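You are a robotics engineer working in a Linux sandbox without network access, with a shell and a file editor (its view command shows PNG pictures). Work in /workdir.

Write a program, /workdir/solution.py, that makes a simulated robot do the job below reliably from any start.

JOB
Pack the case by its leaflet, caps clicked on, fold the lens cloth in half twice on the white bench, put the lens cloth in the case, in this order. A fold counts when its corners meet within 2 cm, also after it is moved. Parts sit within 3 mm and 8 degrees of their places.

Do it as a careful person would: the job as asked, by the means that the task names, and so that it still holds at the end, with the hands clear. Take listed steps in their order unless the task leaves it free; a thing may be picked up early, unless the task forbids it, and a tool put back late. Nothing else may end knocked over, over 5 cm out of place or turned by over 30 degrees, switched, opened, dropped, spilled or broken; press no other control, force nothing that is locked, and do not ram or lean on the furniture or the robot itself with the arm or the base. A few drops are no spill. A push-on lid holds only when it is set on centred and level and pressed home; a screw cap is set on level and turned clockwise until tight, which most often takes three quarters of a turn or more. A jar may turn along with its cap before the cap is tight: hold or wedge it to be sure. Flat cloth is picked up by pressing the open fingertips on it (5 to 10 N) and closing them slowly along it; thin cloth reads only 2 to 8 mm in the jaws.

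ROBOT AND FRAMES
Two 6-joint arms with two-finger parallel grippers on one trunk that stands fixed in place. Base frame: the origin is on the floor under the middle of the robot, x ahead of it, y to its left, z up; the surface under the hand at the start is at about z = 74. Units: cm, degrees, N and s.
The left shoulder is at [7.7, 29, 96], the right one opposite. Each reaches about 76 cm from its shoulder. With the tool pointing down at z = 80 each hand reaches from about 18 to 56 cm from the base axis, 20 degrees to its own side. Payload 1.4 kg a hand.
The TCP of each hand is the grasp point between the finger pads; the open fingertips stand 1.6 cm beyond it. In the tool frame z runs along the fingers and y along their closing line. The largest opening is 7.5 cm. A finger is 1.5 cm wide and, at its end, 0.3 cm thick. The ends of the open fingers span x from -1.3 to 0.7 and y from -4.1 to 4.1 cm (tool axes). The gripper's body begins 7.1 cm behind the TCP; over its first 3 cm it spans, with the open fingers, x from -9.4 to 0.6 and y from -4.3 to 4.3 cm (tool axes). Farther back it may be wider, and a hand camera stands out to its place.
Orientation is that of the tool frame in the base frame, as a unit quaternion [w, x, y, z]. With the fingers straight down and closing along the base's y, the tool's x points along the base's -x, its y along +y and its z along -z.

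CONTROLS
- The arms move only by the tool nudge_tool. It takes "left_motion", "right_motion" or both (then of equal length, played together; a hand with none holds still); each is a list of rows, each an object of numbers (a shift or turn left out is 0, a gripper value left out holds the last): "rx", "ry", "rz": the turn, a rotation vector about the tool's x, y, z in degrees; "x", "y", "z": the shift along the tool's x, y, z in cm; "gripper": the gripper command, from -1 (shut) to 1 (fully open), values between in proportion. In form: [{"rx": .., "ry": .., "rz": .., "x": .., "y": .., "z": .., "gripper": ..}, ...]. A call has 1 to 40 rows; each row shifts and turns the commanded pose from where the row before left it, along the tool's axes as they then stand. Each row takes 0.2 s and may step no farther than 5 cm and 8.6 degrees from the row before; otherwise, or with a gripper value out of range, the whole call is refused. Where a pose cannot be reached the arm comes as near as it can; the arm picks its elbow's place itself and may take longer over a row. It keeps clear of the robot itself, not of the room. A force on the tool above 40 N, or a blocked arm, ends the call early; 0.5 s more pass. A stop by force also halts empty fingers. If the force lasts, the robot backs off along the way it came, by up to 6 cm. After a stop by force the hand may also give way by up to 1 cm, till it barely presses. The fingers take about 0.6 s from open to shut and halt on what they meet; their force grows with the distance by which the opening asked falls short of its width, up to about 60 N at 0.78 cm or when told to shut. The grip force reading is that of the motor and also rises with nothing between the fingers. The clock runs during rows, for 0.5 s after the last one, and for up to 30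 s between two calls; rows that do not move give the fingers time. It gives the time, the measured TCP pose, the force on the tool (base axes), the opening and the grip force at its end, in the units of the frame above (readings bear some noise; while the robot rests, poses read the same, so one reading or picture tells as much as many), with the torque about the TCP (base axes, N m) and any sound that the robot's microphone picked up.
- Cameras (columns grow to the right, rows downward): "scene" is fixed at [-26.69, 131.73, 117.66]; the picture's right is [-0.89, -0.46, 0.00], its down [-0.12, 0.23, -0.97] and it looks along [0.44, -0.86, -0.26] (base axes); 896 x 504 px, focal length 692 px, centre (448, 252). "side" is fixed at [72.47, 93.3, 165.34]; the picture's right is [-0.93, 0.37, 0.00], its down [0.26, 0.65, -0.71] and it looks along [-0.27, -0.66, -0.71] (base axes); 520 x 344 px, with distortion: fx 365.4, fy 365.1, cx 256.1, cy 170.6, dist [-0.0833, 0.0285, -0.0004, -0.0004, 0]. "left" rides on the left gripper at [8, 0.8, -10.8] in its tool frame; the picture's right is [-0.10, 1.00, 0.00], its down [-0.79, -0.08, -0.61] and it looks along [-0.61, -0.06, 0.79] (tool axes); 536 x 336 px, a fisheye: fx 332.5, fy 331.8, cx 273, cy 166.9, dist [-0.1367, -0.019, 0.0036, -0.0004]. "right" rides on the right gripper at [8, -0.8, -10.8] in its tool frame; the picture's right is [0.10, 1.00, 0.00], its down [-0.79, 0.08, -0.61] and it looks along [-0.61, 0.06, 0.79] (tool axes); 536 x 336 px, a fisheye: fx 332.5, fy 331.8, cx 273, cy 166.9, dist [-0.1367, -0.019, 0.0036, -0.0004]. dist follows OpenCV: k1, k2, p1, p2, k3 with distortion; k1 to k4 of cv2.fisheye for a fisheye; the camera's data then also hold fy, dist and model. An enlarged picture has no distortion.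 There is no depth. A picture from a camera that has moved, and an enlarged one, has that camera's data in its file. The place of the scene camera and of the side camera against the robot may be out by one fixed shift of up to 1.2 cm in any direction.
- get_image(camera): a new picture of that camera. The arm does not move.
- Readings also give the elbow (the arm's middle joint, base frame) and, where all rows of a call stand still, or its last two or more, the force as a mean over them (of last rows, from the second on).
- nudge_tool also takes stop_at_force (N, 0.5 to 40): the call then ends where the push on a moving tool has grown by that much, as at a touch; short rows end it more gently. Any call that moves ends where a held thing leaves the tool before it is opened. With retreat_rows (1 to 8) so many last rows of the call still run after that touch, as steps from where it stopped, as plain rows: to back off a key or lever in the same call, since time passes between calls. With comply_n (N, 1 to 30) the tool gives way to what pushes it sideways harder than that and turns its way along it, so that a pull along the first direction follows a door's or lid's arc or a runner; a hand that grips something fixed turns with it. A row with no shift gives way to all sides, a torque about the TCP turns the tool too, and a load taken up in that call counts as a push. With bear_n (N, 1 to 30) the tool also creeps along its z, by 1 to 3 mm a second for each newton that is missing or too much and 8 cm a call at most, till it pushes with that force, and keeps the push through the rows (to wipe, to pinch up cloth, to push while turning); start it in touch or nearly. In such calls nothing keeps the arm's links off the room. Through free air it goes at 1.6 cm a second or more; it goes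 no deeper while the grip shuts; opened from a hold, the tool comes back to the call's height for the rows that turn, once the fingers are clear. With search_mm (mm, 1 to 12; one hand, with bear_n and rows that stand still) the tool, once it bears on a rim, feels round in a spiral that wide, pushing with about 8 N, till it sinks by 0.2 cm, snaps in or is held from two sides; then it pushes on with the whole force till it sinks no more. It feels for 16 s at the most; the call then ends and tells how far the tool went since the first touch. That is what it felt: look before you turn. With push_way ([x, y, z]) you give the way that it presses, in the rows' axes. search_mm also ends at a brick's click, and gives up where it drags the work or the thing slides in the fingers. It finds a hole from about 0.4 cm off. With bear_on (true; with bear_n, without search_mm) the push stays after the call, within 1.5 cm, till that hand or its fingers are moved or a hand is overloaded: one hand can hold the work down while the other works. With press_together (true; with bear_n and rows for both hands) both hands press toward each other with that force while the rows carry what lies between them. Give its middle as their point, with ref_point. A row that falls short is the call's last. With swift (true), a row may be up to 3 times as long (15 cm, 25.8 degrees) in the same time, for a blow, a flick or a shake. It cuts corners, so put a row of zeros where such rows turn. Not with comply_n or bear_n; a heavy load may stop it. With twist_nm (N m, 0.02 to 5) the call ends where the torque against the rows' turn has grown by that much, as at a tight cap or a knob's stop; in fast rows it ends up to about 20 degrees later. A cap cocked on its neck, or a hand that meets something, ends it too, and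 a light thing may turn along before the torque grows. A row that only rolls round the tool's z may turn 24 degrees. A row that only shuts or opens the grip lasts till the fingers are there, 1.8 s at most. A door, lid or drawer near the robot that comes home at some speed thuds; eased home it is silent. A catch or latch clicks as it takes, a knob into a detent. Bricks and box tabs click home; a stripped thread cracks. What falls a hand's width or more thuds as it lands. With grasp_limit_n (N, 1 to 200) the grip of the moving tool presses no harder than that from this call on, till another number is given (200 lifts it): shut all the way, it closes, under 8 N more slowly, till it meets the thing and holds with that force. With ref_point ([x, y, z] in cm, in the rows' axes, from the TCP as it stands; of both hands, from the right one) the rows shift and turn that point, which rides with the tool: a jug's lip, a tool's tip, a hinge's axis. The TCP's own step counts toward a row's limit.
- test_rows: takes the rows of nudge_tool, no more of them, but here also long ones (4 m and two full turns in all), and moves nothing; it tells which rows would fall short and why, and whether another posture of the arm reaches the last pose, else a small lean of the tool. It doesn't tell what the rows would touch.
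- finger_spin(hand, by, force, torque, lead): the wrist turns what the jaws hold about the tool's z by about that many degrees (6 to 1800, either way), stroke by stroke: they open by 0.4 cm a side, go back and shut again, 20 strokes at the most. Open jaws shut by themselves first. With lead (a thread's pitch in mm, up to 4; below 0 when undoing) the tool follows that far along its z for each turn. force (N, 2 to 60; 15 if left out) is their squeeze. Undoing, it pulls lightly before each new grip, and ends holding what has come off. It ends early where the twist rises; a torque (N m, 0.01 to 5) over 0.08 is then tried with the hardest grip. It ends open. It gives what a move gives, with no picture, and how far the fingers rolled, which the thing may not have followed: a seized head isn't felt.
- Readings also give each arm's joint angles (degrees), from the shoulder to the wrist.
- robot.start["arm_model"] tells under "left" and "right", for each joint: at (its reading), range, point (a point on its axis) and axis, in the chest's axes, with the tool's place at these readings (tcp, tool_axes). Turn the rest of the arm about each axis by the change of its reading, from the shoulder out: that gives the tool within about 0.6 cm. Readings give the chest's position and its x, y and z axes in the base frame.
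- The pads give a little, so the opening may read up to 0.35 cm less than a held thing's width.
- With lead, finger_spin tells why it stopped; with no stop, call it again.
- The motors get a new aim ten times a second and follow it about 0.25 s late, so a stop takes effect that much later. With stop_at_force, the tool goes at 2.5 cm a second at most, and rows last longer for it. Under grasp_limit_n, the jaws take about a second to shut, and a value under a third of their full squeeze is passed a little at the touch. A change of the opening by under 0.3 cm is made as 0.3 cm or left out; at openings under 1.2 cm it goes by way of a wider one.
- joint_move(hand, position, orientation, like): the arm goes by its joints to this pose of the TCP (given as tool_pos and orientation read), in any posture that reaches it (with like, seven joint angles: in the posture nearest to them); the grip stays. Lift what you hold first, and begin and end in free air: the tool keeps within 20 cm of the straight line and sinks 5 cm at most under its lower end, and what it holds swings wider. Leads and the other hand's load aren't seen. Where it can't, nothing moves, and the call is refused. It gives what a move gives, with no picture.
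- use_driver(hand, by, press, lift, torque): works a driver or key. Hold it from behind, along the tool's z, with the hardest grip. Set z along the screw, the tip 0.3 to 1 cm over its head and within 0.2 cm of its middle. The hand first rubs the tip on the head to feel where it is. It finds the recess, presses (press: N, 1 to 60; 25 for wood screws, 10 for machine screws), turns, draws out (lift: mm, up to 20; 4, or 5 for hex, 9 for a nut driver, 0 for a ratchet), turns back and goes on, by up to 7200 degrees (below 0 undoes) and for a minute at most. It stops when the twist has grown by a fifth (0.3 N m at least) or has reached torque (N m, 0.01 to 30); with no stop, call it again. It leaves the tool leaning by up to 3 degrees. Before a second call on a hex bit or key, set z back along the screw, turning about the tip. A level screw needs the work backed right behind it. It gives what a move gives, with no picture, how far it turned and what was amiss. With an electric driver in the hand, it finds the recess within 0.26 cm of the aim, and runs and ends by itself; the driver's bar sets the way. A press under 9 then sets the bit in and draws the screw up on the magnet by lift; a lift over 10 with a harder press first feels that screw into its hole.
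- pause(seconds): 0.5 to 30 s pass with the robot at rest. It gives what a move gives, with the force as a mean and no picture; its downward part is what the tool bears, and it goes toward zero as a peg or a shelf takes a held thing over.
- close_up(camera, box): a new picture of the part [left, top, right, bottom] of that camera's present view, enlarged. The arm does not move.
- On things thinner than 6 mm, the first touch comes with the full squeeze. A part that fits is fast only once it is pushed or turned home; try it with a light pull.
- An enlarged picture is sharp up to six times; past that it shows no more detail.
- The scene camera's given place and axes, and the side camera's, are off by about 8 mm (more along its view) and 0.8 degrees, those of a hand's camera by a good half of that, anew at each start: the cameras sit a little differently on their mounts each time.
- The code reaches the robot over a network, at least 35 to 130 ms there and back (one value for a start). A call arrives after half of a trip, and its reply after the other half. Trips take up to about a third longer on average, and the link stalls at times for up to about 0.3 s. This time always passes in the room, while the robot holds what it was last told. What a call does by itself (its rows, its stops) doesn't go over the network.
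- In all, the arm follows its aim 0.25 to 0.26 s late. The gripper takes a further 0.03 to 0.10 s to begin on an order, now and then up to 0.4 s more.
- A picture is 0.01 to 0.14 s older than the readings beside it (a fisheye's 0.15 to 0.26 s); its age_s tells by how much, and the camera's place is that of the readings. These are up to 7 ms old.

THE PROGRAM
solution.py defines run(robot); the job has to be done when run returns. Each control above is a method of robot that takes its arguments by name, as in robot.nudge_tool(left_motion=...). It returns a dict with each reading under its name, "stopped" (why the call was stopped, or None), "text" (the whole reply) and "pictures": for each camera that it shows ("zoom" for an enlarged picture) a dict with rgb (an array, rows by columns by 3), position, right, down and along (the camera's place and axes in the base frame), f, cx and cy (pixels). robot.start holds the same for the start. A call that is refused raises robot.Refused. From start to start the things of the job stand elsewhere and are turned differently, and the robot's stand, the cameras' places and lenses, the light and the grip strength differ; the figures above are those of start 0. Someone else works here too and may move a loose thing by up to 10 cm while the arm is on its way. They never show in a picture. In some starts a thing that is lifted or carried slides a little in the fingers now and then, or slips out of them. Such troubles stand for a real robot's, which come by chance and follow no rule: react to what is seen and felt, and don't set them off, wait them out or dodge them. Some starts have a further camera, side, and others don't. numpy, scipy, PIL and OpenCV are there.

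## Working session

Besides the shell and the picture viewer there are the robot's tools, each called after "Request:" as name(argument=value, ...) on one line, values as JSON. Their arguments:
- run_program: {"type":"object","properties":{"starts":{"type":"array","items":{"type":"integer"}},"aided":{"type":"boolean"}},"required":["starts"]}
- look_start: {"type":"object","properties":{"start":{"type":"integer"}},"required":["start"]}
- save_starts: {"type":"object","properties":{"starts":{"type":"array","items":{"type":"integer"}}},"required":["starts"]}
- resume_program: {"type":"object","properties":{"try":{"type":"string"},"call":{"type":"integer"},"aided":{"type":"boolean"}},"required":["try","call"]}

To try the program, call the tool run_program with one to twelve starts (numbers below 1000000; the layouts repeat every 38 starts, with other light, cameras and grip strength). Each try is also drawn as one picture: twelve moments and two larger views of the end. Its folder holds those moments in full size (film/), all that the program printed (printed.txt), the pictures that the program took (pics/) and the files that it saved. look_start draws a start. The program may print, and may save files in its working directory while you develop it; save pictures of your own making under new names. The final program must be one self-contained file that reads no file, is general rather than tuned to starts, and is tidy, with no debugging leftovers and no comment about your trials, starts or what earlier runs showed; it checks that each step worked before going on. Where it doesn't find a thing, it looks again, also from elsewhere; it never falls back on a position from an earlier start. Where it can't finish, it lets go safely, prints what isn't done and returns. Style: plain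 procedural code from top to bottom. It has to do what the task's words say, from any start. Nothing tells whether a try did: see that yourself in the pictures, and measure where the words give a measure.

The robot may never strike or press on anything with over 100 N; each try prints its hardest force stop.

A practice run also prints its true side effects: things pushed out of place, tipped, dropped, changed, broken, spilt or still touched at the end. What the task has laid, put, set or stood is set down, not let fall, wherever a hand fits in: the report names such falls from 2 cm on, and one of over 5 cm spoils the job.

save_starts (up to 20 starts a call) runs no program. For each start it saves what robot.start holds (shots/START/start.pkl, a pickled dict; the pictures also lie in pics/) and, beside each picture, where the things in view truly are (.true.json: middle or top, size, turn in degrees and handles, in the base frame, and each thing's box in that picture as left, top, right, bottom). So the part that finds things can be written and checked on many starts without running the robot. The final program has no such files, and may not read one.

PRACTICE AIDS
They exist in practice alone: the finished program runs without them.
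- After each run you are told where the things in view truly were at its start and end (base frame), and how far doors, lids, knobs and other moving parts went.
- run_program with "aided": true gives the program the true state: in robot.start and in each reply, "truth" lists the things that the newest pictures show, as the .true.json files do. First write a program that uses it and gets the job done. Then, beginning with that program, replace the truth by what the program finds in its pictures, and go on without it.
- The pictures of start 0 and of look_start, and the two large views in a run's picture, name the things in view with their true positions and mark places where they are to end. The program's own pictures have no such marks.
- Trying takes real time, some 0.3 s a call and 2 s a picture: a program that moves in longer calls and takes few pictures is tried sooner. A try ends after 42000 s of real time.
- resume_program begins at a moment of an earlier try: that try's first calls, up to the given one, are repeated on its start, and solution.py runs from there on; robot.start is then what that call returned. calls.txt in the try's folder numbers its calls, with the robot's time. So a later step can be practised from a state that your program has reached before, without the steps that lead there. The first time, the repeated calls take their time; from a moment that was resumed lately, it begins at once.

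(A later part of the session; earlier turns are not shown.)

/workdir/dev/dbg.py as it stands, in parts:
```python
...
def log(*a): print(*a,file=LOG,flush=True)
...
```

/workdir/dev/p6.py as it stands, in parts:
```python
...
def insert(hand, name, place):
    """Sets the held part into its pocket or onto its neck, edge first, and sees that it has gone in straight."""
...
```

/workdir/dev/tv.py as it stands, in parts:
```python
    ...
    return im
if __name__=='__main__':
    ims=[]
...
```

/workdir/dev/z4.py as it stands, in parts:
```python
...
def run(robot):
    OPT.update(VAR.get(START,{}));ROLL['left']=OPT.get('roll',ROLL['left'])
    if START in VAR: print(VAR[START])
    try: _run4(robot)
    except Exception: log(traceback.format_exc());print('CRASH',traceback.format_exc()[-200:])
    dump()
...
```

```bash
cd /workdir; for s in 1030 1031 1034 1037 1049 1056 1068 1072; do echo == $s; sed -n '/STAGE STRIP/,$p' runs/087_start$s/log.txt | grep -E "^(strip|   land|   close|shut2|way2|laid2|rel2|TROUBLE)" | awk '{print} /^rel2/{exit}' | dev/sq 130; done
```

```text
== 1030
strip u [28.7 .5 . 28.1] v [.3 . . -.3] z [.2 .1 .1 .1] max 28.7 w 7.5 7.5 [17. -10.7 16.6] 72
 land | -1.2 4.0 4.9 | -1.1 4.1 4.9 [28.7 .5 . 28.1] [.1 .1]
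 close | -1.0 2.0 4.9 | -.9 2.6 4.9 [28.7 .5 . 28.1] [.1 .1]
 close | -1.0 1.2 4.9 | -.8 1.4 4.9 [28.7 .5 . 28.1] [.1 .1]
 close | -1.1 1.6 3.5 | -.9 1.9 3.5 [28.2 .4 -.2 27.7] [.1 .1]
 close | -1.2 1.6 2.5 | -1.0 1.9 2.5 [28.2 .5 .4 27.7] [.1 .1]
 close | -.2 2.9 1.1 | -.2 3.0 1.2 [28.4 2.6 2.8 27.9] [1. .4]
 close | -.0 3.1 .2 | -.0 3.2 .2 [27.8 3.7 3.7 27.9] [1.3 .]
shut2 u [27.8 3.8 3.9 27.9] v [1.8 -1. -.6 .1] z [.1 1.3 . .1] max 24.2 w .23 .16 [2.9 -1.4 -.] 100
shut2 u [27.8 3.8 3.9 27.9] v [1.8 -1. -.6 .1] z [.1 1.3 . .1] max 24.2 w .23 .16 [2.9 -1.4 -.] 100
way2 u [14.9 .3 -8.7 15.3] v [5.4 -1. -6.7 1.5] z [.1 11.7 3.3 .1] max 26.7 w .23 .16 [-.4 -1.5 10.2] 103
laid2 u [14.9 12. 3. 15.3] v [5.4 -.5 -3.5 1.5] z [.1 2.2 1.6 .1] max 14.9 w .23 .16 [11. -1.1 .7] 111
rel2 u [15. 13.5 6.7 15.5] v [5.6 -2.6 -5. 1.7] z [.1 1.4 .4 .1] max 13.5 w 3.4 3.4 [11.9 -1.3 6.8] 122
== 1031
strip u [28.6 .4 . 28.2] v [.1 -.2 . -.3] z [.2 .2 .1 .1] max 28.6 w 7.45 7.51 [22.9 -10.9 16.5] 86
 land | -1.4 3.5 4.9 | -.7 4.3 4.9 [28.6 .4 . 28.2] [.2 .1]
 close | -1.4 1.5 4.9 | -.6 3.4 4.9 [28.6 .5 . 28.2] [.2 .1]
 close | -1.3 .9 4.9 | -.5 2.9 4.9 [28.6 .5 . 28.2] [.2 .1]
 close | -1.1 1.6 3.5 | -1.1 1.8 3.5 [28.1 .8 .4 27.8] [.2 .1]
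 close | -.3 2.2 2.4 | .3 2.9 2.5 [28.2 1.6 1.3 27.8] [.2 .1]
 close | 1.2 5.8 1.2 | .7 4.5 1.1 [28.3 3.6 3.7 27.9] [.1 .]
 close | 1.4 6.4 .2 | .4 4.4 .3 [28.3 4.9 4.1 28.] [.2 .]
shut2 u [28.3 4.9 4.1 28.] v [.3 -1.5 -.4 -.2] z [.2 .1 . .1] max 24.2 w .19 .3 [4.6 -1.2 -.3] 114
shut2 u [28.3 4.9 4.1 28.] v [.3 -1.5 -.4 -.2] z [.2 .1 . .1] max 24.2 w .19 .3 [4.6 -1.2 -.3] 114
way2 u [17.6 1.7 1.9 16.6] v [-1.5 -1.7 -7.5 -2.4] z [.2 10.9 .1 .1] max 19.2 w .19 .3 [1.4 -1.4 10.4] 117
laid2 u [17.6 12.4 5.4 16.6] v [-1.4 -4.3 -8.4 -2.4] z [.2 1.1 1.5 .1] max 14.1 w .19 .27 [12.1 -4. .6] 125
rel2 u [17.4 15.6 6.4 16.4] v [-.7 -4.3 -8.6 -1.8] z [.2 .8 .7 .1] max 13.5 w 3.4 3.4 [12.9 -4.1 6.9] 136
== 1034
strip u [28.9 .7 . 28.2] v [-.1 -.1 . .] z [.2 .2 .1 .1] max 28.9 w 7.51 7.45 [14.8 -2.2 16.3] 83
 land | -1.2 3.5 4.9 | -.9 4.2 4.8 [28.9 .7 . 28.2] [.2 .1]
 close | -1.1 2.0 4.9 | -.7 3.7 4.9 [28.9 .7 . 28.2] [.2 .1]
 close | -1.0 1.3 4.9 | -.6 2.2 4.9 [28.9 .7 .1 28.2] [.2 .1]
 close | -.3 3.1 3.5 | -.3 2.8 3.5 [28.5 1. .2 27.8] [.2 .1]
 close | .2 3.2 2.4 | .1 2.8 2.4 [28.4 1.6 1.5 27.8] [.1 .1]
 close | 1.1 5.6 1.2 | .1 3.7 1.2 [28.7 4.1 3.3 28.] [1.2 .]
 close | .8 5.0 .2 | .1 3.9 .3 [28.7 4.3 4.4 28.] [1.8 .2]
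shut2 u [28.7 4.3 4.4 28.] v [-.3 -1. -.3 -.3] z [.2 1.8 .2 .1] max 24.5 w .23 .32 [3.8 -1.8 -.1] 107
shut2 u [28.7 4.3 4.4 28.] v [-.3 -1. -.3 -.3] z [.2 1.8 .2 .1] max 24.5 w .23 .32 [3.8 -1.8 -.1] 107
way2 u [17.5 1.4 1.4 16.7] v [-.1 -1.2 -.6 -.1] z [.2 12.2 10.7 .1] max 20.1 w .17 .32 [.7 -2. 10.3] 110
laid2 u [17.6 13.2 13.3 16.7] v [. -1.9 -1.3 -.1] z [.1 3. 1.4 .1] max 5.6 w .17 .32 [12.6 -2.7 1.] 118
rel2 u [17.5 17.1 15.8 16.7] v [.2 -1.1 -1.3 -.] z [.2 .3 .9 .1] max 2.4 w 3.42 3.36 [13.1 -2.7 6.9] 129
== 1037
strip u [28.3 .2 . 28.1] v [-.2 -.9 . -.7] z [.2 .2 .1 .1] max 28.3 w 7.51 7.49 [14. .8 17.2] 73
 land | -1.0 4.2 4.9 | -.9 4.0 4.9 [28.3 .2 . 28.1] [.2 .1]
 close | -1.0 2.4 4.9 | -.7 3.1 4.9 [28.3 .2 . 28.1] [.2 .1]
 close | -.9 1.3 4.9 | -.6 2.2 4.9 [28.3 .1 . 28.1] [.2 .1]
 close | -.9 1.8 3.5 | -1.3 1.6 3.6 [28. .2 .1 27.8] [.2 .1]
 close | -.0 2.7 2.4 | -.3 2.3 2.5 [27.9 1.3 1.1 27.8] [.2 .1]
 close | 1.6 6.5 1.3 | 1.4 5.4 1.3 [29.4 4.5 3.9 29.3] [.2 .1]
 close | 1.2 5.5 .2 | 1.1 4.8 .2 [29.5 4.8 4.5 29.3] [.2 .]
shut2 u [29.5 4.9 4.4 29.3] v [-.1 -1. -.4 -.5] z [.2 .2 . .1] max 25.1 w .22 .18 [5.5 -.5 -.1] 95
shut2 u [29.5 4.9 4.4 29.3] v [-.1 -1. -.4 -.5] z [.2 .2 . .1] max 25.1 w .22 .18 [5.5 -.5 -.1] 95
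way2 u [17.8 1.8 1.3 18.2] v [2.8 -1.1 -.2 1.2] z [.1 10.6 10.5 .1] max 19.9 w .22 .18 [2.3 -.5 10.3] 98
laid2 u [18. 13. 12.2 18.2] v [2.8 1.2 1.8 1.2] z [.1 1. 1.6 .1] max 6.2 w .22 .18 [13.7 1.6 .7] 106
rel2 u [18.2 16.8 15.8 18.4] v [2.8 2.2 .2 1.2] z [.1 .8 .9 .1] max 3.6 w 3.4 3.42 [14.3 1.5 6.8] 117
== 1049
strip u [29. .9 . 28.1] v [.2 .3 . .] z [.1 .1 .1 .1] max 29.0 w 7.5 7.5 [2.6 -10.7 16.4] 74
 land | -1.4 3.5 4.9 | -1.1 4.2 4.9 [29. .9 . 28.1] [.1 .1]
 close | -1.2 1.7 4.9 | -.8 3.2 4.9 [29. .9 .1 28.1] [.1 .1]
 close | -1.0 1.5 4.9 | -.6 2.4 4.9 [29. 1.1 .1 28.1] [.1 .1]
 close | -.5 2.2 3.5 | -1.0 2.4 3.5 [28.8 1.6 .2 28.1] [.1 .1]
 close | .3 4.1 2.4 | .1 3.1 2.4 [28.9 2.4 1.6 28.2] [.8 .1]
 close | 1.4 6.3 1.3 | .8 3.7 1.4 [29.8 3.7 4. 29.] [1.2 .]
 close | .8 4.6 .2 | .7 4.2 .2 [30.2 4.3 4.4 29.4] [1.4 .2]
shut2 u [30.2 4.3 4.4 29.4] v [.3 -.2 -.7 .1] z [.1 1.4 .2 .1] max 25.9 w .18 .18 [3.4 -1.8 -.4] 98
shut2 u [30.2 4.3 4.4 29.4] v [.3 -.2 -.7 .1] z [.1 1.4 .2 .1] max 25.9 w .18 .18 [3.4 -1.8 -.4] 98
way2 u [17.5 1. 1. 16.5] v [2.1 -.3 -.8 1.8] z [.1 12. 10.8 .1] max 20.5 w .18 .18 [.1 -2. 10.2] 101
laid2 u [18.1 13.3 13.3 16.6] v [1.9 1. .5 1.8] z [.1 2.6 1.3 .1] max 5.5 w .18 .18 [12.2 -.7 .7] 109
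rel2 u [18.2 16.6 15.9 16.7] v [2.2 1. .1 1.8] z [.1 .3 .9 .1] max 3.1 w 3.42 3.45 [13.1 -.8 6.7] 120
== 1056
strip u [28.6 .6 . 28.1] v [-.4 -.6 . -.1] z [.2 .2 .1 .1] max 28.6 w 7.51 7.51 [9.8 -10.4 16.6] 74
 land | -1.4 3.6 4.9 | -1.1 4.2 4.9 [28.6 .6 . 28.1] [.2 .1]
 close | -1.3 1.5 4.9 | -.8 2.9 4.9 [28.6 .5 . 28.1] [.2 .1]
 close | -1.3 1.2 4.9 | -.7 2.1 4.9 [28.6 .5 . 28.1] [.1 .1]
 close | -.9 2.0 3.5 | -1.3 1.7 3.5 [28.1 .9 . 27.8] [.1 .1]
 close | .5 4.0 2.2 | .7 3.7 2.5 [28.3 2.3 1.6 28.] [.2 .1]
 close | 1.3 5.8 1.2 | 1.0 4.5 1.1 [28.3 3.8 3.4 28.] [.1 .]
 close | 1.0 5.1 .2 | .7 4.4 .4 [28.3 4.5 3.5 28.] [1.2 .]
shut2 u [28.3 4.5 3.5 28.] v [-.6 -.8 -.6 -.5] z [.2 1.2 . .1] max 24.8 w .17 .38 [4.5 -1.7 -.3] 97
shut2 u [28.3 4.5 3.5 28.] v [-.6 -.8 -.6 -.5] z [.2 1.2 . .1] max 24.8 w .17 .38 [4.5 -1.7 -.3] 97
way2 u [19.4 1.1 .5 18.5] v [2.1 -1. -3.1 .5] z [.1 11.8 1. .1] max 22.0 w .17 .2 [1. -1.8 10.2] 100
laid2 u [21.3 16. 7. 19.] v [2. .6 -1.2 .4] z [.1 2.3 1.1 .1] max 14.7 w .17 .2 [16. -.2 .7] 108
rel2 u [21.4 17.6 7.4 19.1] v [2.1 1.8 -1.8 .5] z [.1 .3 1. .1] max 14.5 w 3.39 3.36 [16.7 -.2 6.6] 119
== 1068
strip u [28.5 .3 . 28.1] v [.4 -. . -.4] z [.2 .1 .1 .1] max 28.5 w 7.49 7.49 [10.1 -9. 16.2] 73
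 land | -1.3 3.3 4.9 | -1.1 3.8 4.9 [28.5 .3 . 28.1] [.1 .1]
 close | -1.1 1.3 4.9 | -.9 2.3 4.9 [28.5 .4 . 28.1] [.2 .1]
 close | -1.1 1.1 4.9 | -.8 1.4 4.9 [28.5 .4 . 28.1] [.2 .1]
 close | -1.7 .8 3.5 | -1.5 1.2 3.5 [27.8 -.2 -.6 27.4] [.1 .1]
 close | -.3 2.6 2.4 | -.1 2.8 2.4 [27.8 1.1 -.7 27.4] [.2 .1]
 close | .2 3.3 1.3 | -.1 2.8 1.3 [27.8 2.9 -.7 27.4] [.1 .1]
 close | -.1 3.1 .0 | -.2 2.9 .0 [27.8 2.2 -.7 27.4] [.1 .1]
shut2 u [27.8 2.2 -.7 27.4] v [.5 .3 -.3 -.1] z [.2 .1 .1 .1] max 28.6 w .0 .0 [2.9 -1.2 .1] 97
 land | -1.2 2.3 4.9 | -1.1 2.4 4.8 [27.8 1.9 -.7 27.4] [.2 .1]
 close | -1.0 .9 4.9 | -.9 1.1 4.9 [27.8 1.9 -.7 27.4] [.1 .1]
 close | -.4 1.4 4.9 | -.5 1.2 4.9 [27.8 2.5 -.3 27.4] [.2 .1]
 close | -.4 1.6 3.5 | -.1 2.2 3.5 [27.8 2.4 -.1 27.4] [.2 .1]
 close | .8 2.8 2.3 | .3 2.4 2.3 [27.8 3.7 2.4 27.4] [.2 .4]
 close | .7 2.8 1.2 | .4 2.1 1.2 [27.8 3.6 3.6 27.4] [.6 .2]
 close | -.0 1.5 .0 | .1 1.6 .2 [27.7 4.2 3.8 27.3] [1.1 .1]
shut2 u [27.7 4.2 3.8 27.3] v [.6 -.7 -1.6 -.1] z [.2 1.1 .1 .1] max 24.1 w .0 .22 [2.9 -1.1 -.1] 114
 land | -1.1 1.1 4.9 [27.9 1.1 2.2 27.3] [1. .]
 close | -.5 .3 4.9 [27.9 1.5 2.6 27.3] [.8 .]
 close | -.2 .5 4.9 [27.9 1.8 3. 27.3] [.7 .]
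 close | .0 1.3 3.5 [27.9 2. 3.2 27.3] [.6 .]
 close | .1 .5 2.4 [27.9 2. 3.2 27.3] [.6 .]
 close | -.1 .1 1.1 [27.9 2.7 3.2 27.3] [1.2 .]
 close | -.2 -.3 .1 [28.2 3.6 3.2 27.3] [1.2 .]
way2 u [16.8 -. 1.4 15.9] v [.7 -.6 -4.6 -.3] z [.2 11.8 2.5 .1] max 20.4 w .14 .22 [-.5 -.9 10.2] 129
laid2 u [16.8 13.5 9.2 15.9] v [.7 -1.1 -3.2 -.3] z [.2 2.3 .4 .1] max 8.6 w .14 .22 [12.6 -1.5 .9] 137
rel2 u [16.3 15.2 9.1 15.8] v [1.5 -1. -4.5 .4] z [.2 .2 .7 .1] max 9.3 w 3.38 3.38 [13.4 -1.4 7.1] 148
== 1072
strip u [29.1 .9 . 28.2] v [.3 .5 . .2] z [.2 .1 .1 .1] max 29.1 w 7.46 7.47 [15. -1.4 16.4] 84
 land | -1.2 3.5 4.8 | -1.0 4.5 4.9 [29.1 1. . 28.2] [.1 .1]
 close | -1.2 2.1 4.9 | -.8 3.2 4.9 [29.1 1. .1 28.2] [.1 .1]
 close | -1.1 1.2 4.9 | -.6 2.8 4.9 [29.1 1. .1 28.2] [.1 .1]
 close | -1.0 1.9 3.5 | -.6 2.1 3.5 [28.3 1. .2 27.4] [.1 .1]
 close | .3 3.6 2.4 | .3 3.5 2.3 [29.2 2.3 1.6 28.3] [.1 .1]
 close | 1.5 5.8 1.3 | .5 4.0 1.3 [29.9 3.7 3.7 28.9] [.4 .2]
 close | 1.9 7.6 .1 | .2 3.3 .2 [29.8 5.5 5.5 28.9] [1.4 .5]
shut2 u [29.8 5.5 5.5 28.9] v [-.3 .1 -.3 -.2] z [.2 1.4 .5 .1] max 24.3 w .14 .18 [5.2 -1.2 .5] 111
shut2 u [29.8 5.5 5.5 28.9] v [-.3 .1 -.3 -.2] z [.2 1.4 .5 .1] max 24.3 w .14 .18 [5.2 -1.2 .5] 111
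way2 u [20. 2.7 2.4 19.1] v [-1.6 -.1 -.4 -1.6] z [.2 11.1 10.6 .1] max 20.5 w .14 .18 [2. -1.4 10.6] 114
laid2 u [20.4 14.3 14.2 19.1] v [-1.6 -2.9 -3.1 -1.6] z [.1 1.6 1.1 .1] max 6.5 w .14 .18 [13.9 -4.2 1.] 122
rel2 u [20.2 16.1 15.7 18.9] v [-1.2 -1.9 -2.7 -1.3] z [.1 .4 .9 .1] max 4.9 w 3.38 3.38 [14.8 -4.2 6.8] 133
```

```bash
cd /workdir; cat > dev/stg.py <<'E'
"""per-stage corner mismatches: python3 stg.py run [run..]"""
import sys,glob,re,numpy as np
def rows(f):
    out={}
    for l in open(f):
        m=re.match(r'(\w+)\s+u \[(.*?)\] v \[(.*?)\] z \[(.*?)\] max (\S+) w (\S+) (\S+)(?: \[(.*?)\])?',l)
        if m: out.setdefault(m[1],[]).append([np.array(m[i].split(),float) for i in (2,3,4)]+[float(m[5]),float(m[6]),float(m[7]),np.array((m[8] or '0 0 0').split(),float)])
    return out
def f(*a): return ' '.join(('%+.1f'%x).replace('0.','.') if abs(x)<.95 else '%+.1f'%x for x in a)
if __name__=='__main__':
  for r in sys.argv[1:]:
    for d in sorted(glob.glob('/workdir/runs/%s_*'%r)):
        try: R=rows(d+'/log.txt')
        except Exception: continue
        s=d.split('/')[-1].replace('_start',':')
        for t in ('strip','shut2','way2'):
            if t in R: u,v,z,*o=R[t][-1 if t=='shut2' else 0];s+=' |%s %s'%(t[:2],f(u[0]-u[3],v[0]-v[3]))+(' n %s'%f(v[1]-v[2]) if t=='strip' else ' z %.1f %.1f w %.2f %.2f'%(z[1],z[2],o[1],o[2]) if t=='shut2' else '')
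        for t in ('rel2','end2'):
            if t in R:
                u,v,z,m,*o=R[t][0];s+=' |%s 03 %s 12 %s P %s z %.1f %.1f = %.1f'%(t[:3],f(u[0]-u[3],v[0]-v[3]),f(u[1]-u[2],v[1]-v[2]),f((u[1]+u[2]-u[0]-u[3])/2,(v[1]+v[2]-v[0]-v[3])/2),z[1],z[2],m) if t=='rel2' else ' > %.1f'%m
        print(s)
E
python3 dev/stg.py 07[0-9] 08[0-7] | cut -c1-170; ls runs | wc -l; nproc; which gcc cc g++ clang; python3 -c "import mujoco" ; python3 -c "import numba"
```

```text
070:119 |st +.2 +.9 n -.1 |sh +.1 +1.0 z 1.2 0.1 w 0.84 0.38 |wa +2.7 +7.4 |rel 03 +.5 +7.5 12 -5.6 +3.2 P +3.3 +1.0 z 0.5 0.1 = 7.5
070:122 |st +.3 +1.2 n +.2 |sh +.2 +1.2 z 0.4 0.0 w 0.22 0.26 |wa +1.9 +2.7 |rel 03 +1.8 +2.7 12 +.2 -.2 P +.8 +1.2 z 0.3 0.1 = 3.2
070:125 |st +.0 +1.5 n -.1 |sh -1.5 +3.0 z 0.9 0.6 w 0.25 0.62 |wa +3.1 +3.6 |rel 03 +2.9 +3.5 12 -.5 -.1 P +.3 +1.9 z 0.5 0.9 = 4.6
070:137 |st +.2 +1.1 n -.1 |sh +.0 +1.2 z 2.2 0.4 w 0.81 0.25 |wa +1.1 +2.3 |rel 03 +1.1 +2.2 12 -.8 -.3 P +.6 +.3 z 0.5 0.6 = 2.4
070:144 |st -.1 +.9 n -.3 |sh -.1 +1.1 z 0.4 0.1 w 0.20 0.28 |wa +1.0 +1.2 |rel 03 +1.2 +1.7 12 +.0 -.5 P -1.2 -.1 z 1.4 1.5 = 2.5
070:157 |st +.3 +1.0 n +.1 |sh +.2 +1.1 z 0.7 0.0 w 0.25 0.25 |wa +.2 +1.0 |rel 03 +.6 +1.1 12 +1.4 -.1 P +.0 +.2 z 1.4 1.8 = 2.0
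070:160 |st +.4 +.6 n -.7 |sh +.4 +.6 z 1.9 0.0 w 0.25 0.25 |wa +.3 +1.0 |rel 03 +.6 +1.1 12 +1.9 +1.3 P +3.5 -4.8 z 1.4 2.3 = 6.7
070:163 |st +.0 +1.8 n +.0 |sh -1.2 +3.1 z 1.6 0.2 w 0.29 0.29 |wa -1.5 +3.0 |rel 03 -1.5 +3.2 12 +1.6 -.5 P +1.8 -2.4 z 0.5 1.3 = 5.4
070:175 |st +.7 +.5 n -.1 |sh +.2 +1.0 z 3.4 1.3 w 0.18 0.40 |wa +.0 +1.5 |rel 03 +.4 +1.5 12 +2.3 -.4 P +3.8 -3.6 z 0.1 0.2 = 6.6
070:182 |st -.1 +.4 n -.3 |sh +.0 +.5 z 0.7 0.0 w 0.54 0.29 |wa -.1 +.5 |rel 03 +.0 +.7 12 +1.1 -.2 P +.9 -.7 z 1.3 1.8 = 2.3
070:194 |st +.2 +1.8 n +.4 |sh +.0 +1.8 z 0.1 0.1 w 0.24 0.66 |wa +2.9 +1.8 |rel 03 +3.8 +1.3 12 +.1 +.5 P +1.4 +.3 z 0.1 0.1 = 4.1
070:232 |st +.1 +1.8 n +.0
071:195 |st +.0 +2.3 n +.3 |sh -.2 +2.1 z 0.4 0.3 w 0.22 0.44 |wa -.2 +2.1 |rel 03 -.1 +2.1 12 +1.2 -.1 P -1.0 +.8 z 1.2 0.6 = 2.6
071:198 |st +.0 +2.4 n +.2 |sh -.1 +2.2 z 0.2 0.0 w 0.44 0.44 |wa -.2 +2.3 |rel 03 +.1 +2.1 12 +.8 +.0 P -.9 +1.7 z 0.9 1.3 = 3.2
071:201 |st +.2 +1.8 n +.2 |sh +.0 +1.9 z 0.2 0.0 w 0.26 0.55 |wa -.1 +1.9 |rel 03 +.2 +1.8 12 +1.5 -.1 P -1.9 +1.2 z 1.0 1.7 = 3.7
071:213 |st -.1 +2.2 n -.0 |sh -.2 +2.2 z 0.4 0.8 w 0.22 0.30 |wa -.4 +2.1 |rel 03 -.5 +1.9 12 +.0 +.7 P -1.1 +.7 z 1.5 1.4 = 2.8
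071:220 |st -.5 +2.0 n -.4 |sh -.6 +2.1 z 0.3 0.1 w 0.22 0.53 |wa -.6 +2.0 |rel 03 -.4 +2.1 12 +1.4 -.1 P -1.3 +1.8 z 1.3 0.7 = 3.7
071:233 |st +.8 +.6 n +.1 |sh +.3 +1.1 z 0.8 0.1 w 0.16 1.00 |wa -.9 +3.0 |rel 03 -.7 +3.0 12 +6.0 +13.5 P -5.5 -5.5 z 0.4 0.6 = 15.9
071:236 |st +.3 +.5 n -.3 |sh +.2 +.5 z 0.4 0.2 w 0.26 0.25 |wa +.2 +.6 |rel 03 +.6 +.8 12 +1.1 -.3 P +.0 +.0 z 1.2 1.4 = 1.4
071:239 |st +.8 +.0 n -.2 |sh +.3 +.4 z 2.8 0.1 w 0.21 0.43 |wa +.4 +.4 |rel 03 +1.1 +.5 12 +1.6 -.6 P +.5 +.1 z 0.4 1.3 = 2.0
071:251 |st +.8 -.5 n -.1 |sh +.4 +.1 z 1.1 0.1 w 0.25 0.49 |wa +.4 +.1 |rel 03 +.8 +.1 12 +.3 -1.5 P -.8 -.2 z 0.9 1.3 = 1.9
071:258 |st +.4 -.1 n -.3 |sh +.3 +.1 z 0.4 0.0 w 0.29 0.51 |wa +.2 +.1 |rel 03 +.3 +.1 12 +.6 -.3 P -.6 +.9 z 1.2 1.5 = 2.0
071:270 |st -.1 +2.1 n -.1 |sh -.2 +2.1 z 0.6 0.1 w 0.21 0.24 |wa -.4 +2.0 |rel 03 -.5 +1.8 12 +1.0 +.0 P +1.5 +.6 z 1.3 0.2 = 2.6
071:308 |st +.1 +1.5 n -.1 |sh +.1 +1.5 z 0.3 0.0 w 0.25 0.25 |wa -.1 +1.5 |rel 03 -.1 +1.5 12 +.8 +.2 P -.6 +.9 z 1.4 1.6 = 2.4
072:258
073:258
074:271 |st +.6 +.0 n -.1 |sh +.4 +.2 z 2.8 0.0 w 0.21 0.26 |wa +.6 +.2 |rel 03 +1.5 +.4 12 +2.2 -.8 P -.6 +.2 z 0.3 1.6 = 2.9
074:274 |st +.5 -.1 n -.1 |sh +.5 +.0 z 0.3 0.2 w 0.25 0.25 |wa +.6 +.1 |rel 03 +.6 +.2 12 +1.0 -.4 P +.5 +.4 z 0.9 0.8 = 1.6
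074:277 |st +.0 +1.3 n -.3 |sh +.0 +1.4 z 0.5 0.0 w 0.27 0.26 |wa -.2 +1.4 |rel 03 +.3 +1.4 12 +1.4 -.2 P -1.7 +1.0 z 1.0 1.4 = 3.1
074:289 |st +.5 +.4 n -.3 |sh +.4 +.5 z 2.9 0.1 w 0.21 0.27 |wa +.4 +.5 |rel 03 +1.1 +.8 12 +1.3 -1.0 P +.5 +1.0 z 0.4 0.7 = 2.1
074:296 |st +.4 +.0 n -.2 |sh +.4 +.1 z 0.6 0.2 w 0.53 0.26 |wa -.6 +1.8 |rel 03 -.4 +1.9 12 +1.6 -.3 P -.6 +1.5 z 0.9 1.0 = 3.2
074:309 |st +.8 +.2 n +.2 |sh +.6 +.3 z 2.8 0.1 w 0.21 0.26 |wa +.4 +.6 |rel 03 +1.1 +.7 12 +1.9 +.3 P -.9 +.4 z 0.3 2.0 = 3.0
074:312 |st +.7 -.1 n +.3 |sh +.4 +.2 z 0.9 0.1 w 0.22 0.24 |wa +.5 +.3 |rel 03 +.8 +.4 12 +1.6 -1.2 P -.5 +.1 z 1.1 1.6 = 2.3
074:315 |st +.6 +.5 n +.2 |sh -1.2 +2.9 z 0.2 0.0 w 0.25 0.28 |wa -1.3 +2.8 |rel 03 +.2 +3.0 12 +2.0 -1.0 P +2.1 +3.7 z 1.5 1.8 = 6.1
074:327 |st +.5 +.5 n -.1 |sh +.3 +.7 z 0.4 0.1 w 0.28 0.24 |wa +.2 +.7 |rel 03 +.6 +.6 12 +1.7 -.1 P -1.0 +1.2 z 1.1 1.6 = 2.7
074:334 |st +.6 -.1 n -.3 |sh +.4 +.0 z 0.6 0.3 w 0.29 0.67 |wa +.2 +.4 |rel 03 +.2 +.4 12 +.8 -.7 P +.2 +.1 z 1.1 1.0 = 1.2
074:346 |st +.2 +1.1 n -.2 |sh +.2 +1.1 z 0.4 0.0 w 0.25 0.25 |wa +.0 +1.0 |rel 03 +.1 +1.2 12 +1.0 +.0 P -.4 +.8 z 1.0 1.0 = 1.9
074:384 |st +.3 +.8 n -.0 |sh +.3 +.7 z 0.3 0.1 w 0.46 0.46 |wa +.1 +.8 |rel 03 +.2 +1.1 12 +.6 +.1 P -.6 +1.3 z 0.7 1.4 = 2.3
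075:258
076:258
077:347 |st +.5 -.4 n -.6 |sh +.6 -.4 z 0.5 0.1 w 0.42 0.22 |wa +.6 +.0 |rel 03 +.9 +.0 12 +.3 -.1 P -.3 -2.0 z 1.6 1.5 = 2.5
077:350 |st +1.6 -.1 n +1.1 |sh +1.1 +.0 z 2.6 2.2 w 0.22 0.24 |wa +.6 +.4 |rel 03 +1.0 +.6 12 +1.1 -.3 P +1.6 -.2 z 0.3 1.1 = 2.6
077:353 |st +.9 -.2 n +.1 |sh +.3 +.3 z 2.8 0.1 w 0.21 0.61 |wa +.5 +.4 |rel 03 +1.2 +.4 12 +1.6 -.4 P +.5 +.2 z 0.2 1.1 = 1.9
077:365 |st +.8 -.2 n -.2 |sh -2.3 +3.0 z 0.9 0.3 w 0.23 0.46 |wa -2.2 +2.8 |rel 03 -1.8 +2.9 12 +1.4 -.7 P -.1 +1.5 z 1.4 0.6 = 3.7
077:372 |st +.7 -.9 n -.4 |sh +.6 -.7 z 0.4 0.2 w 0.22 0.43 |wa +.6 -.6 |rel 03 +1.4 -.5 12 +.5 +.1 P +1.1 -.4 z 1.2 1.3 = 2.4
077:385 |st -.5 +.1 n +.1 |sh -.7 +.4 z 1.0 0.1 w 0.22 0.24 |wa -1.1 +.6 |rel 03 -1.0 +.5 12 +13.6 +11.6 P -3.2 -5.2 z 1.2 1.4 = 17.9
077:388
077:391
077:403
077:410 |st -2.1 +.1 n -1.7 |sh -2.1 +.2 z 0.1 0.3 w 0.20 0.36 |wa -2.0 -.4 |rel 03 -1.6 -.9 12 -2.7 -2.6 P +2.2 -1.0 z 0.5 0.2 = 4.5
077:422 |st +.7 +.1 n -.1 |sh -1.0 +2.3 z 0.9 0.2 w 0.30 0.46 |wa -1.3 +2.2 |rel 03 -1.0 +2.1 12 +1.0 +.8 P +.3 +.5 z 1.2 1.1 = 2.3
077:460 |st -2.0 +.1 n -3.1
078:38
078:39
078:40
078:42
078:44
078:48
078:49
078:52
078:55
078:57
078:64
078:69
079:38
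079:40
079:44
079:48
079:49
079:64
080:38
080:40
080:48
080:49
080:64
081:38
081:40
081:44
081:48
081:49
082:38
082:44
082:48
082:49
083:500 |st +.4 -.4 n -.4 |sh +.4 -.3 z 0.4 0.2 w 0.28 0.25 |wa +.5 -.2 |rel 03 +1.0 -.5 12 +.9 -.5 P -.2 +.1 z 1.0 1.2 = 1.6
083:501 |st +.7 +.7 n -.5 |sh -.5 +1.9 z 0.7 0.2 w 0.26 0.73 |wa -.5 +1.9 |rel 03 -.5 +1.9 12 +1.0 +.0 P -.2 +1.8 z 1.0 0.9 = 2.9
083:502 |st +.8 +.0 n +.2 |sh +.5 +.4 z 2.3 0.3 w 0.24 0.41 |wa +.3 +.4 |rel 03 +.4 +.4 12 +.8 -.4 P +.9 +.6 z 0.4 1.1 = 1.6
083:503
083:504 |st +.5 +.3 n -.1 |sh +.4 +.2 z 0.5 0.1 w 0.57 0.27 |wa +.4 +.3 |rel 03 +.4 +.4 12 +.5 -.2 P +.2 +.2 z 0.9 0.8 = 1.0
083:505 |st +.1 +.8 n -1.0 |sh -.3 +1.3 z 0.4 0.2 w 0.25 0.56 |wa -.2 +1.4 |rel 03 +.0 +1.3 12 +1.4 -.7 P +.9 +.4 z 1.2 1.3 = 2.1
083:513 |st +.1 +.4 n -.3 |sh -2.1 +2.9 z 1.0 0.1 w 0.21 0.45 |wa -2.2 +2.7 |rel 03 -1.7 +2.8 12 +1.0 -.3 P +3.5 +1.4 z 1.4 1.5 = 5.0
083:520 |st +.3 +.8 n -.2 |sh +.3 +.6 z 0.3 0.0 w 0.25 0.27 |wa +.2 +.6 |rel 03 +.8 +.8 12 +.4 +.2 P +.8 -.3 z 1.1 0.9 = 1.7
084:365
085:365
086:1030 |st +.3 +.9 n -.1 |sh +.4 +1.3 z 0.9 0.4 w 0.25 0.00
086:1031 |st +.3 +.0 n -.2 |sh -1.6 +3.0 z 0.3 0.2 w 0.27 0.43 |wa -1.7 +2.9 |rel 03 -1.3 +3.0 12 +3.1 +.2 P +1.3 +.5 z 1.1 1.8 = 3.7
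086:1034 |st +.7 +.4 n +.1 |sh +.4 +1.1 z 4.1 0.8 w 0.23 0.26 |wa +.4 +1.0 |rel 03 +.1 +1.2 12 +.7 +1.9 P +1.9 -.6 z 0.4 1.5 = 2.9
086:1037 |st +2.7 -.5 n +2.9 |sh +.2 +2.1 z 0.1 0.1 w 0.18 0.25 |wa +.3 +2.3 |rel 03 +.2 +2.4 12 +6.1 +11.0 P -4.7 -5.8 z 0.9 0.8 = 14.7
086:1049 |st +.4 +.4 n -.1 |sh +.4 +.6 z 2.8 0.2 w 0.21 0.24 |wa +.2 +.7 |rel 03 +.7 +.8 12 +2.0 -.1 P +.2 -.8 z 0.2 1.1 = 2.2
086:1056 |st +.6 -.5 n -.3 |sh +.5 -.1 z 2.7 0.2 w 0.26 0.23 |wa +.5 +.0 |rel 03 +.5 +.0 12 +.9 -.4 P +.4 -.6 z 0.5 1.3 = 1.4
087:1030 |st +.6 +.6 n +.0 |sh -.1 +1.7 z 1.3 0.0 w 0.23 0.16 |wa -.4 +3.9 |rel 03 -.5 +3.9 12 +6.8 +2.4 P -5.2 -7.4 z 1.4 0.4 = 13.5 > 12.1
087:1031 |st +.4 +.4 n -.2 |sh +.3 +.5 z 0.1 0.0 w 0.19 0.30 |wa +1.0 +.9 |rel 03 +1.0 +1.1 12 +9.2 +4.3 P -5.9 -5.2 z 0.8 0.7 = 13.5 > 11.7
087:1034 |st +.7 -.1 n -.1 |sh +.7 +.0 z 1.8 0.2 w 0.23 0.32 |wa +.8 +.0 |rel 03 +.8 +.2 12 +1.3 +.2 P -.6 -1.3 z 0.3 0.9 = 2.4 > 1.5
087:1037 |st +.2 +.5 n -.9 |sh +.2 +.4 z 0.2 0.0 w 0.22 0.18 |wa -.4 +1.6 |rel 03 -.2 +1.6 12 +1.0 +2.0 P -2.0 -.8 z 0.8 0.9 = 3.6 > 3.1
087:1049 |st +.9 +.2 n +.3 |sh +.8 +.2 z 1.4 0.2 w 0.18 0.18 |wa +1.0 +.3 |rel 03 +1.5 +.4 12 +.7 +.9 P -1.2 -1.5 z 0.3 0.9 = 3.1 > 2.9
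087:1056 |st +.5 -.3 n -.6 |sh +.3 -.1 z 1.2 0.0 w 0.17 0.38 |wa +.9 +1.6 |rel 03 +2.3 +1.6 12 +10.2 +3.6 P -7.8 -1.3 z 0.3 1.0 = 14.5 > 12.9
087:1068 |st +.4 +.8 n -.0 |sh +.4 +.7 z 1.1 0.1 w 0.00 0.22 |wa +.9 +1.0 |rel 03 +.5 +1.1 12 +6.1 +3.5 P -3.9 -3.7 z 0.2 0.7 = 9.3 > 9.0
087:1072 |st +.9 +.1 n +.5 |sh +.9 -.1 z 1.4 0.5 w 0.14 0.18 |wa +.9 +.0 |rel 03 +1.3 +.1 12 +.4 +.8 P -3.6 -1.0 z 0.4 0.9 = 4.9 > 4.0
282
2which: no gcc in (/usr/local/sbin:/usr/local/bin:/usr/sbin:/usr/bin:/sbin:/bin)
which: no cc in (/usr/local/sbin:/usr/local/bin:/usr/sbin:/usr/bin:/sbin:/bin)
which: no g++ in (/usr/local/sbin:/usr/local/bin:/usr/sbin:/usr/bin:/sbin:/bin)
which: no clang in (/usr/local/sbin:/usr/local/bin:/usr/sbin:/usr/bin:/sbin:/bin)
Traceback (most recent call last):
  File "<string>", line 1, in <module>
    import numba
ModuleNotFoundError: No module named 'numba'
```

```bash
cd /workdir/dev; sed -n '/^def scoop(/,/^def unpinch/p' p8_v8.py; sed -n '/^def press(/,/^def /p' p6.py; ls ../runs/087_start1034 ../runs/087_start1034/pics | head -60 | tr '\n' ' '; cat vw.py
```

```text
def press(hand, grip, force):
    """Pushes the frame grip straight down with the force."""
    start, end = joints_for(hand, W['command'][hand]), read_joints(hand) + leads(hand, grip, np.array([0, 0, -force]))
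    return send({hand: [start + (end - start) * k for k in (.34, .67, 1, 1)]})


def rub(hand, T, force, sideways):
../runs/087_start1034: calls.txt d.pkl film film.png log.txt pics printed.txt solution.py z00_rel2.png z01_end2.png  ../runs/087_start1034/pics: 000_left.json 000_left.png 000_right.json 000_right.png 000_scene.json 000_scene.png 000_side.json 000_side.png 006_right.json 006_right.png 008_right.json 008_right.png 011_right.json 011_right.png 013_right.json 013_right.png 016_right.json 016_right.png 018_right.json 018_right.png 021_right.json 021_right.png 023_right.json 023_right.png 028_left.json 028_left.png 030_left.json 030_left.png 033_left.json 033_left.png 035_left.json 035_left.png 038_left.json 038_left.png 040_left.json 040_left.png 043_left.json 043_left.png 044_scene.json 044_scene.png 047_left.json 047_left.png 049_left.json 049_left.png 061_left.json 061_left.png 063_left.json """python3 vw.py H run:id,id,... ... -> v/a.png (views side by side, rows of 4)"""
from tv import *
def bgr(v): return np.ascontiguousarray((v['image'][...,::-1]*190).clip(0,255).astype(np.uint8))
def overlay(v,name,T,im=None,col=(0,0,255)):
    im=bgr(v) if im is None else im
    e=model_edges(name,apply(inv(T),v['camera'][:3,3]));px=project(v,apply(T,e[:,:3]))
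    for u,w in px[in_picture(v,px)]: cv2.circle(im,(int(u),int(w)),1 if im.shape[0]>400 else 0,col,-1)
    return im
def sheet(ims,H=300,width=1500,path='v/a.png'):
    ims=[cv2.resize(i,(int(i.shape[1]*H/i.shape[0]),H),interpolation=cv2.INTER_AREA) for i in ims];rows=[[]]
    for i in ims:
        if sum(j.shape[1] for j in rows[-1])+i.shape[1]>width: rows.append([])
        rows[-1].append(i)
    rows=[np.hstack(r) for r in rows];w=max(r.shape[1] for r in rows)
    cv2.imwrite(path,np.vstack([np.pad(r,((0,0),(0,w-r.shape[1]),(0,0))) for r in rows]))
if __name__=='__main__':
    ims=[]
    for a in sys.argv[2:]:
        run,ids=a.split(':');VS,C=load(run)
        for i in eval('['+ids+']'):
            im=bgr(VS[i]);cv2.putText(im,f"{i} n{VS[i]['n']}",(4,30),0,im.shape[0]/500,(0,0,255),2);ims.append(im)
    sheet(ims,int(sys.argv[1]))
```

```bash
cd /workdir/dev; for f in p8_old p8_sfold p8_v2 p8_v3 p8_v4 p8_v5 p8_v6 p8_v7; do echo "== $f"; grep -A1 -E "^def (fold|turn|flip|second|take_|grip|face|lay)" $f.py | grep -E '"""' | cut -c1-190; done; for i in $(seq 10 32) 40 41; do echo "x$i: $(grep -E '^def |^#|"""' x$i.py | tr '\n' ' ' | cut -c1-150)"; done; cat queue.txt | head
```

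```text
== p8_old
    """Pinches the cloth at both ends of the line across its middle. Gives each hand's lean."""
    """Lifts the cloth by its midline, so that the halves hang together, and draws it down flat on the bench."""
== p8_sfold
    """The cost of laying the hanging cloth down so that the fingertips finish around the end."""
    """Lifts the cloth by its near corners, lays its free half down and brings the held corners back onto the others."""
== p8_v2
    """Lifts the cloth by both ends of its midline, so that the halves hang together, and draws it down flat."""
    """Lifts the strip by its middle, so that its halves hang together, and draws it down flat."""
== p8_v3
    """Lifts the cloth by both ends of its midline, so that the halves hang together, and draws it down flat."""
    """Lifts the strip by its middle, so that its halves hang together, and draws it down flat."""
== p8_v4
    """The cost of drawing the hanging cloth down till the fingertips are around the end."""
    """Lifts the cloth by both ends of its midline, so that the halves hang together, and draws it down flat."""
== p8_v5
    """The cost of drawing the hanging cloth down till the fingertips are around the end."""
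    """Lifts the cloth by both ends of its midline, so that the halves hang together, and draws it down flat."""
== p8_v6
    """The cost of drawing the hanging cloth down till the fingertips are around the end."""
    """For each of the PULLS and each middle of a strip, the cost of laying its near end on its far end."""
    """Lifts the cloth by both ends of its midline, so that the halves hang together, and draws it down as a strip."""
    """Scoops up the strip's near end at both corners and lays it on the far end."""
== p8_v7
    """The cost of drawing the hanging cloth down till the fingertips are around the end."""
    """For each middle of a strip, the cost of laying its near end on its far end."""
    """Lifts the cloth by both ends of its midline, so that the halves hang together, and draws it down as a strip."""
    """Scoops up the strip's near end at both corners, lays it on the far end and strokes it flat."""
x10: def note(tag): pass def probe(hand,n): def run(robot): 
x11: def fmt(x): return np.round(np.array(x,float),2) if not isinstance(x,str) and x is not None else x def note(tag): def vary(down): return down def loca
x12: def note(tag): def vary(down): return down def uv(tag,pic=False): def packet(P,tag): def shove(hand,start,way,dist): def asym(hand,down,width,force,to
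x13: def note(tag): pass def uv(tag,pic=False): def zoom(tag,hand='left',r=7,back=2): def touch(hand,down,force): def run(robot): 
x14: def edge_pinch(h,down,u,width,force,lead,show): def edge_unpinch(h,u,width,force,lead): def run(robot): 
x15: def edge_pinch(h,down,u,width,force,lead,show=False): def run(robot): 
x16: def uv(tag,pic=False): def note(tag): def vary(downs): def packet(P,tag): def run(robot): 
x17: def run(robot): def pinch(downs,width,force): 
x18: def asym(h,down,u,width,force,lead,show): def run(robot): 
x19: def run(robot): 
x20: def run(robot): 
x21: def run(robot): 
x22: def run(robot): 
x23: def note(tag): def run(robot): def FINISH(): return np.array([[(-1.5,4),(-1.3,2.8),(0,1.0)],[(0,4),(0,2.8)]][START//38%2]) 
x24: def note(tag): def tagged(tag,hand,pts,r=3.5): def aim(hand, place, yaw, lean, outward, inset, corners, bias): def land(hand,down,width,force): def fo
x25: def note(tag): pass def lean_of(h,line=0): def gaps(tag): def run(robot): 
x26: def run(robot): 
x27: def run(robot): 
x28: def run(robot): 
x29: def fold_second(piece): def run(robot): 
x30: def at(u,v): return np.r_[FR['o']+u*FR['u']+v*FR['v'],BENCH] def knock(u,v,gape,F,pitch=8): def run(robot): 
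x31: def run(robot): 
x32: def insert(hand,name,place): def note(tag): def run(robot): 
x40: def run(robot): 
x41: def pinch(hands,width,force,sweep=None): 
056_start46 OPT['pull']=4
```

```bash
cd /workdir; python3 - <<'E'
import sys;sys.path.insert(0,'dev')
import cv2,glob,numpy as np
fs=sorted(glob.glob('runs/087_start1034/z*.png')+glob.glob('runs/087_start1049/z*.png')+glob.glob('runs/083_start50[04]/z*.png'))
print(fs)
ims=[cv2.imread(f) for f in fs][:6]
ims=[cv2.resize(i,(500,294),interpolation=cv2.INTER_AREA) for i in ims]
cv2.imwrite('v/a.png',np.vstack([np.hstack(ims[:3]),np.hstack(ims[3:6])]))
E
```

```text
['runs/083_start500/z00_rel2.png', 'runs/083_start500/z01_left.png', 'runs/083_start500/z02_left.png', 'runs/083_start504/z00_rel2.png', 'runs/083_start504/z01_left.png', 'runs/083_start504/z02_left.png', 'runs/087_start1034/z00_rel2.png', 'runs/087_start1034/z01_end2.png', 'runs/087_start1049/z00_rel2.png', 'runs/087_start1049/z01_end2.png']
```

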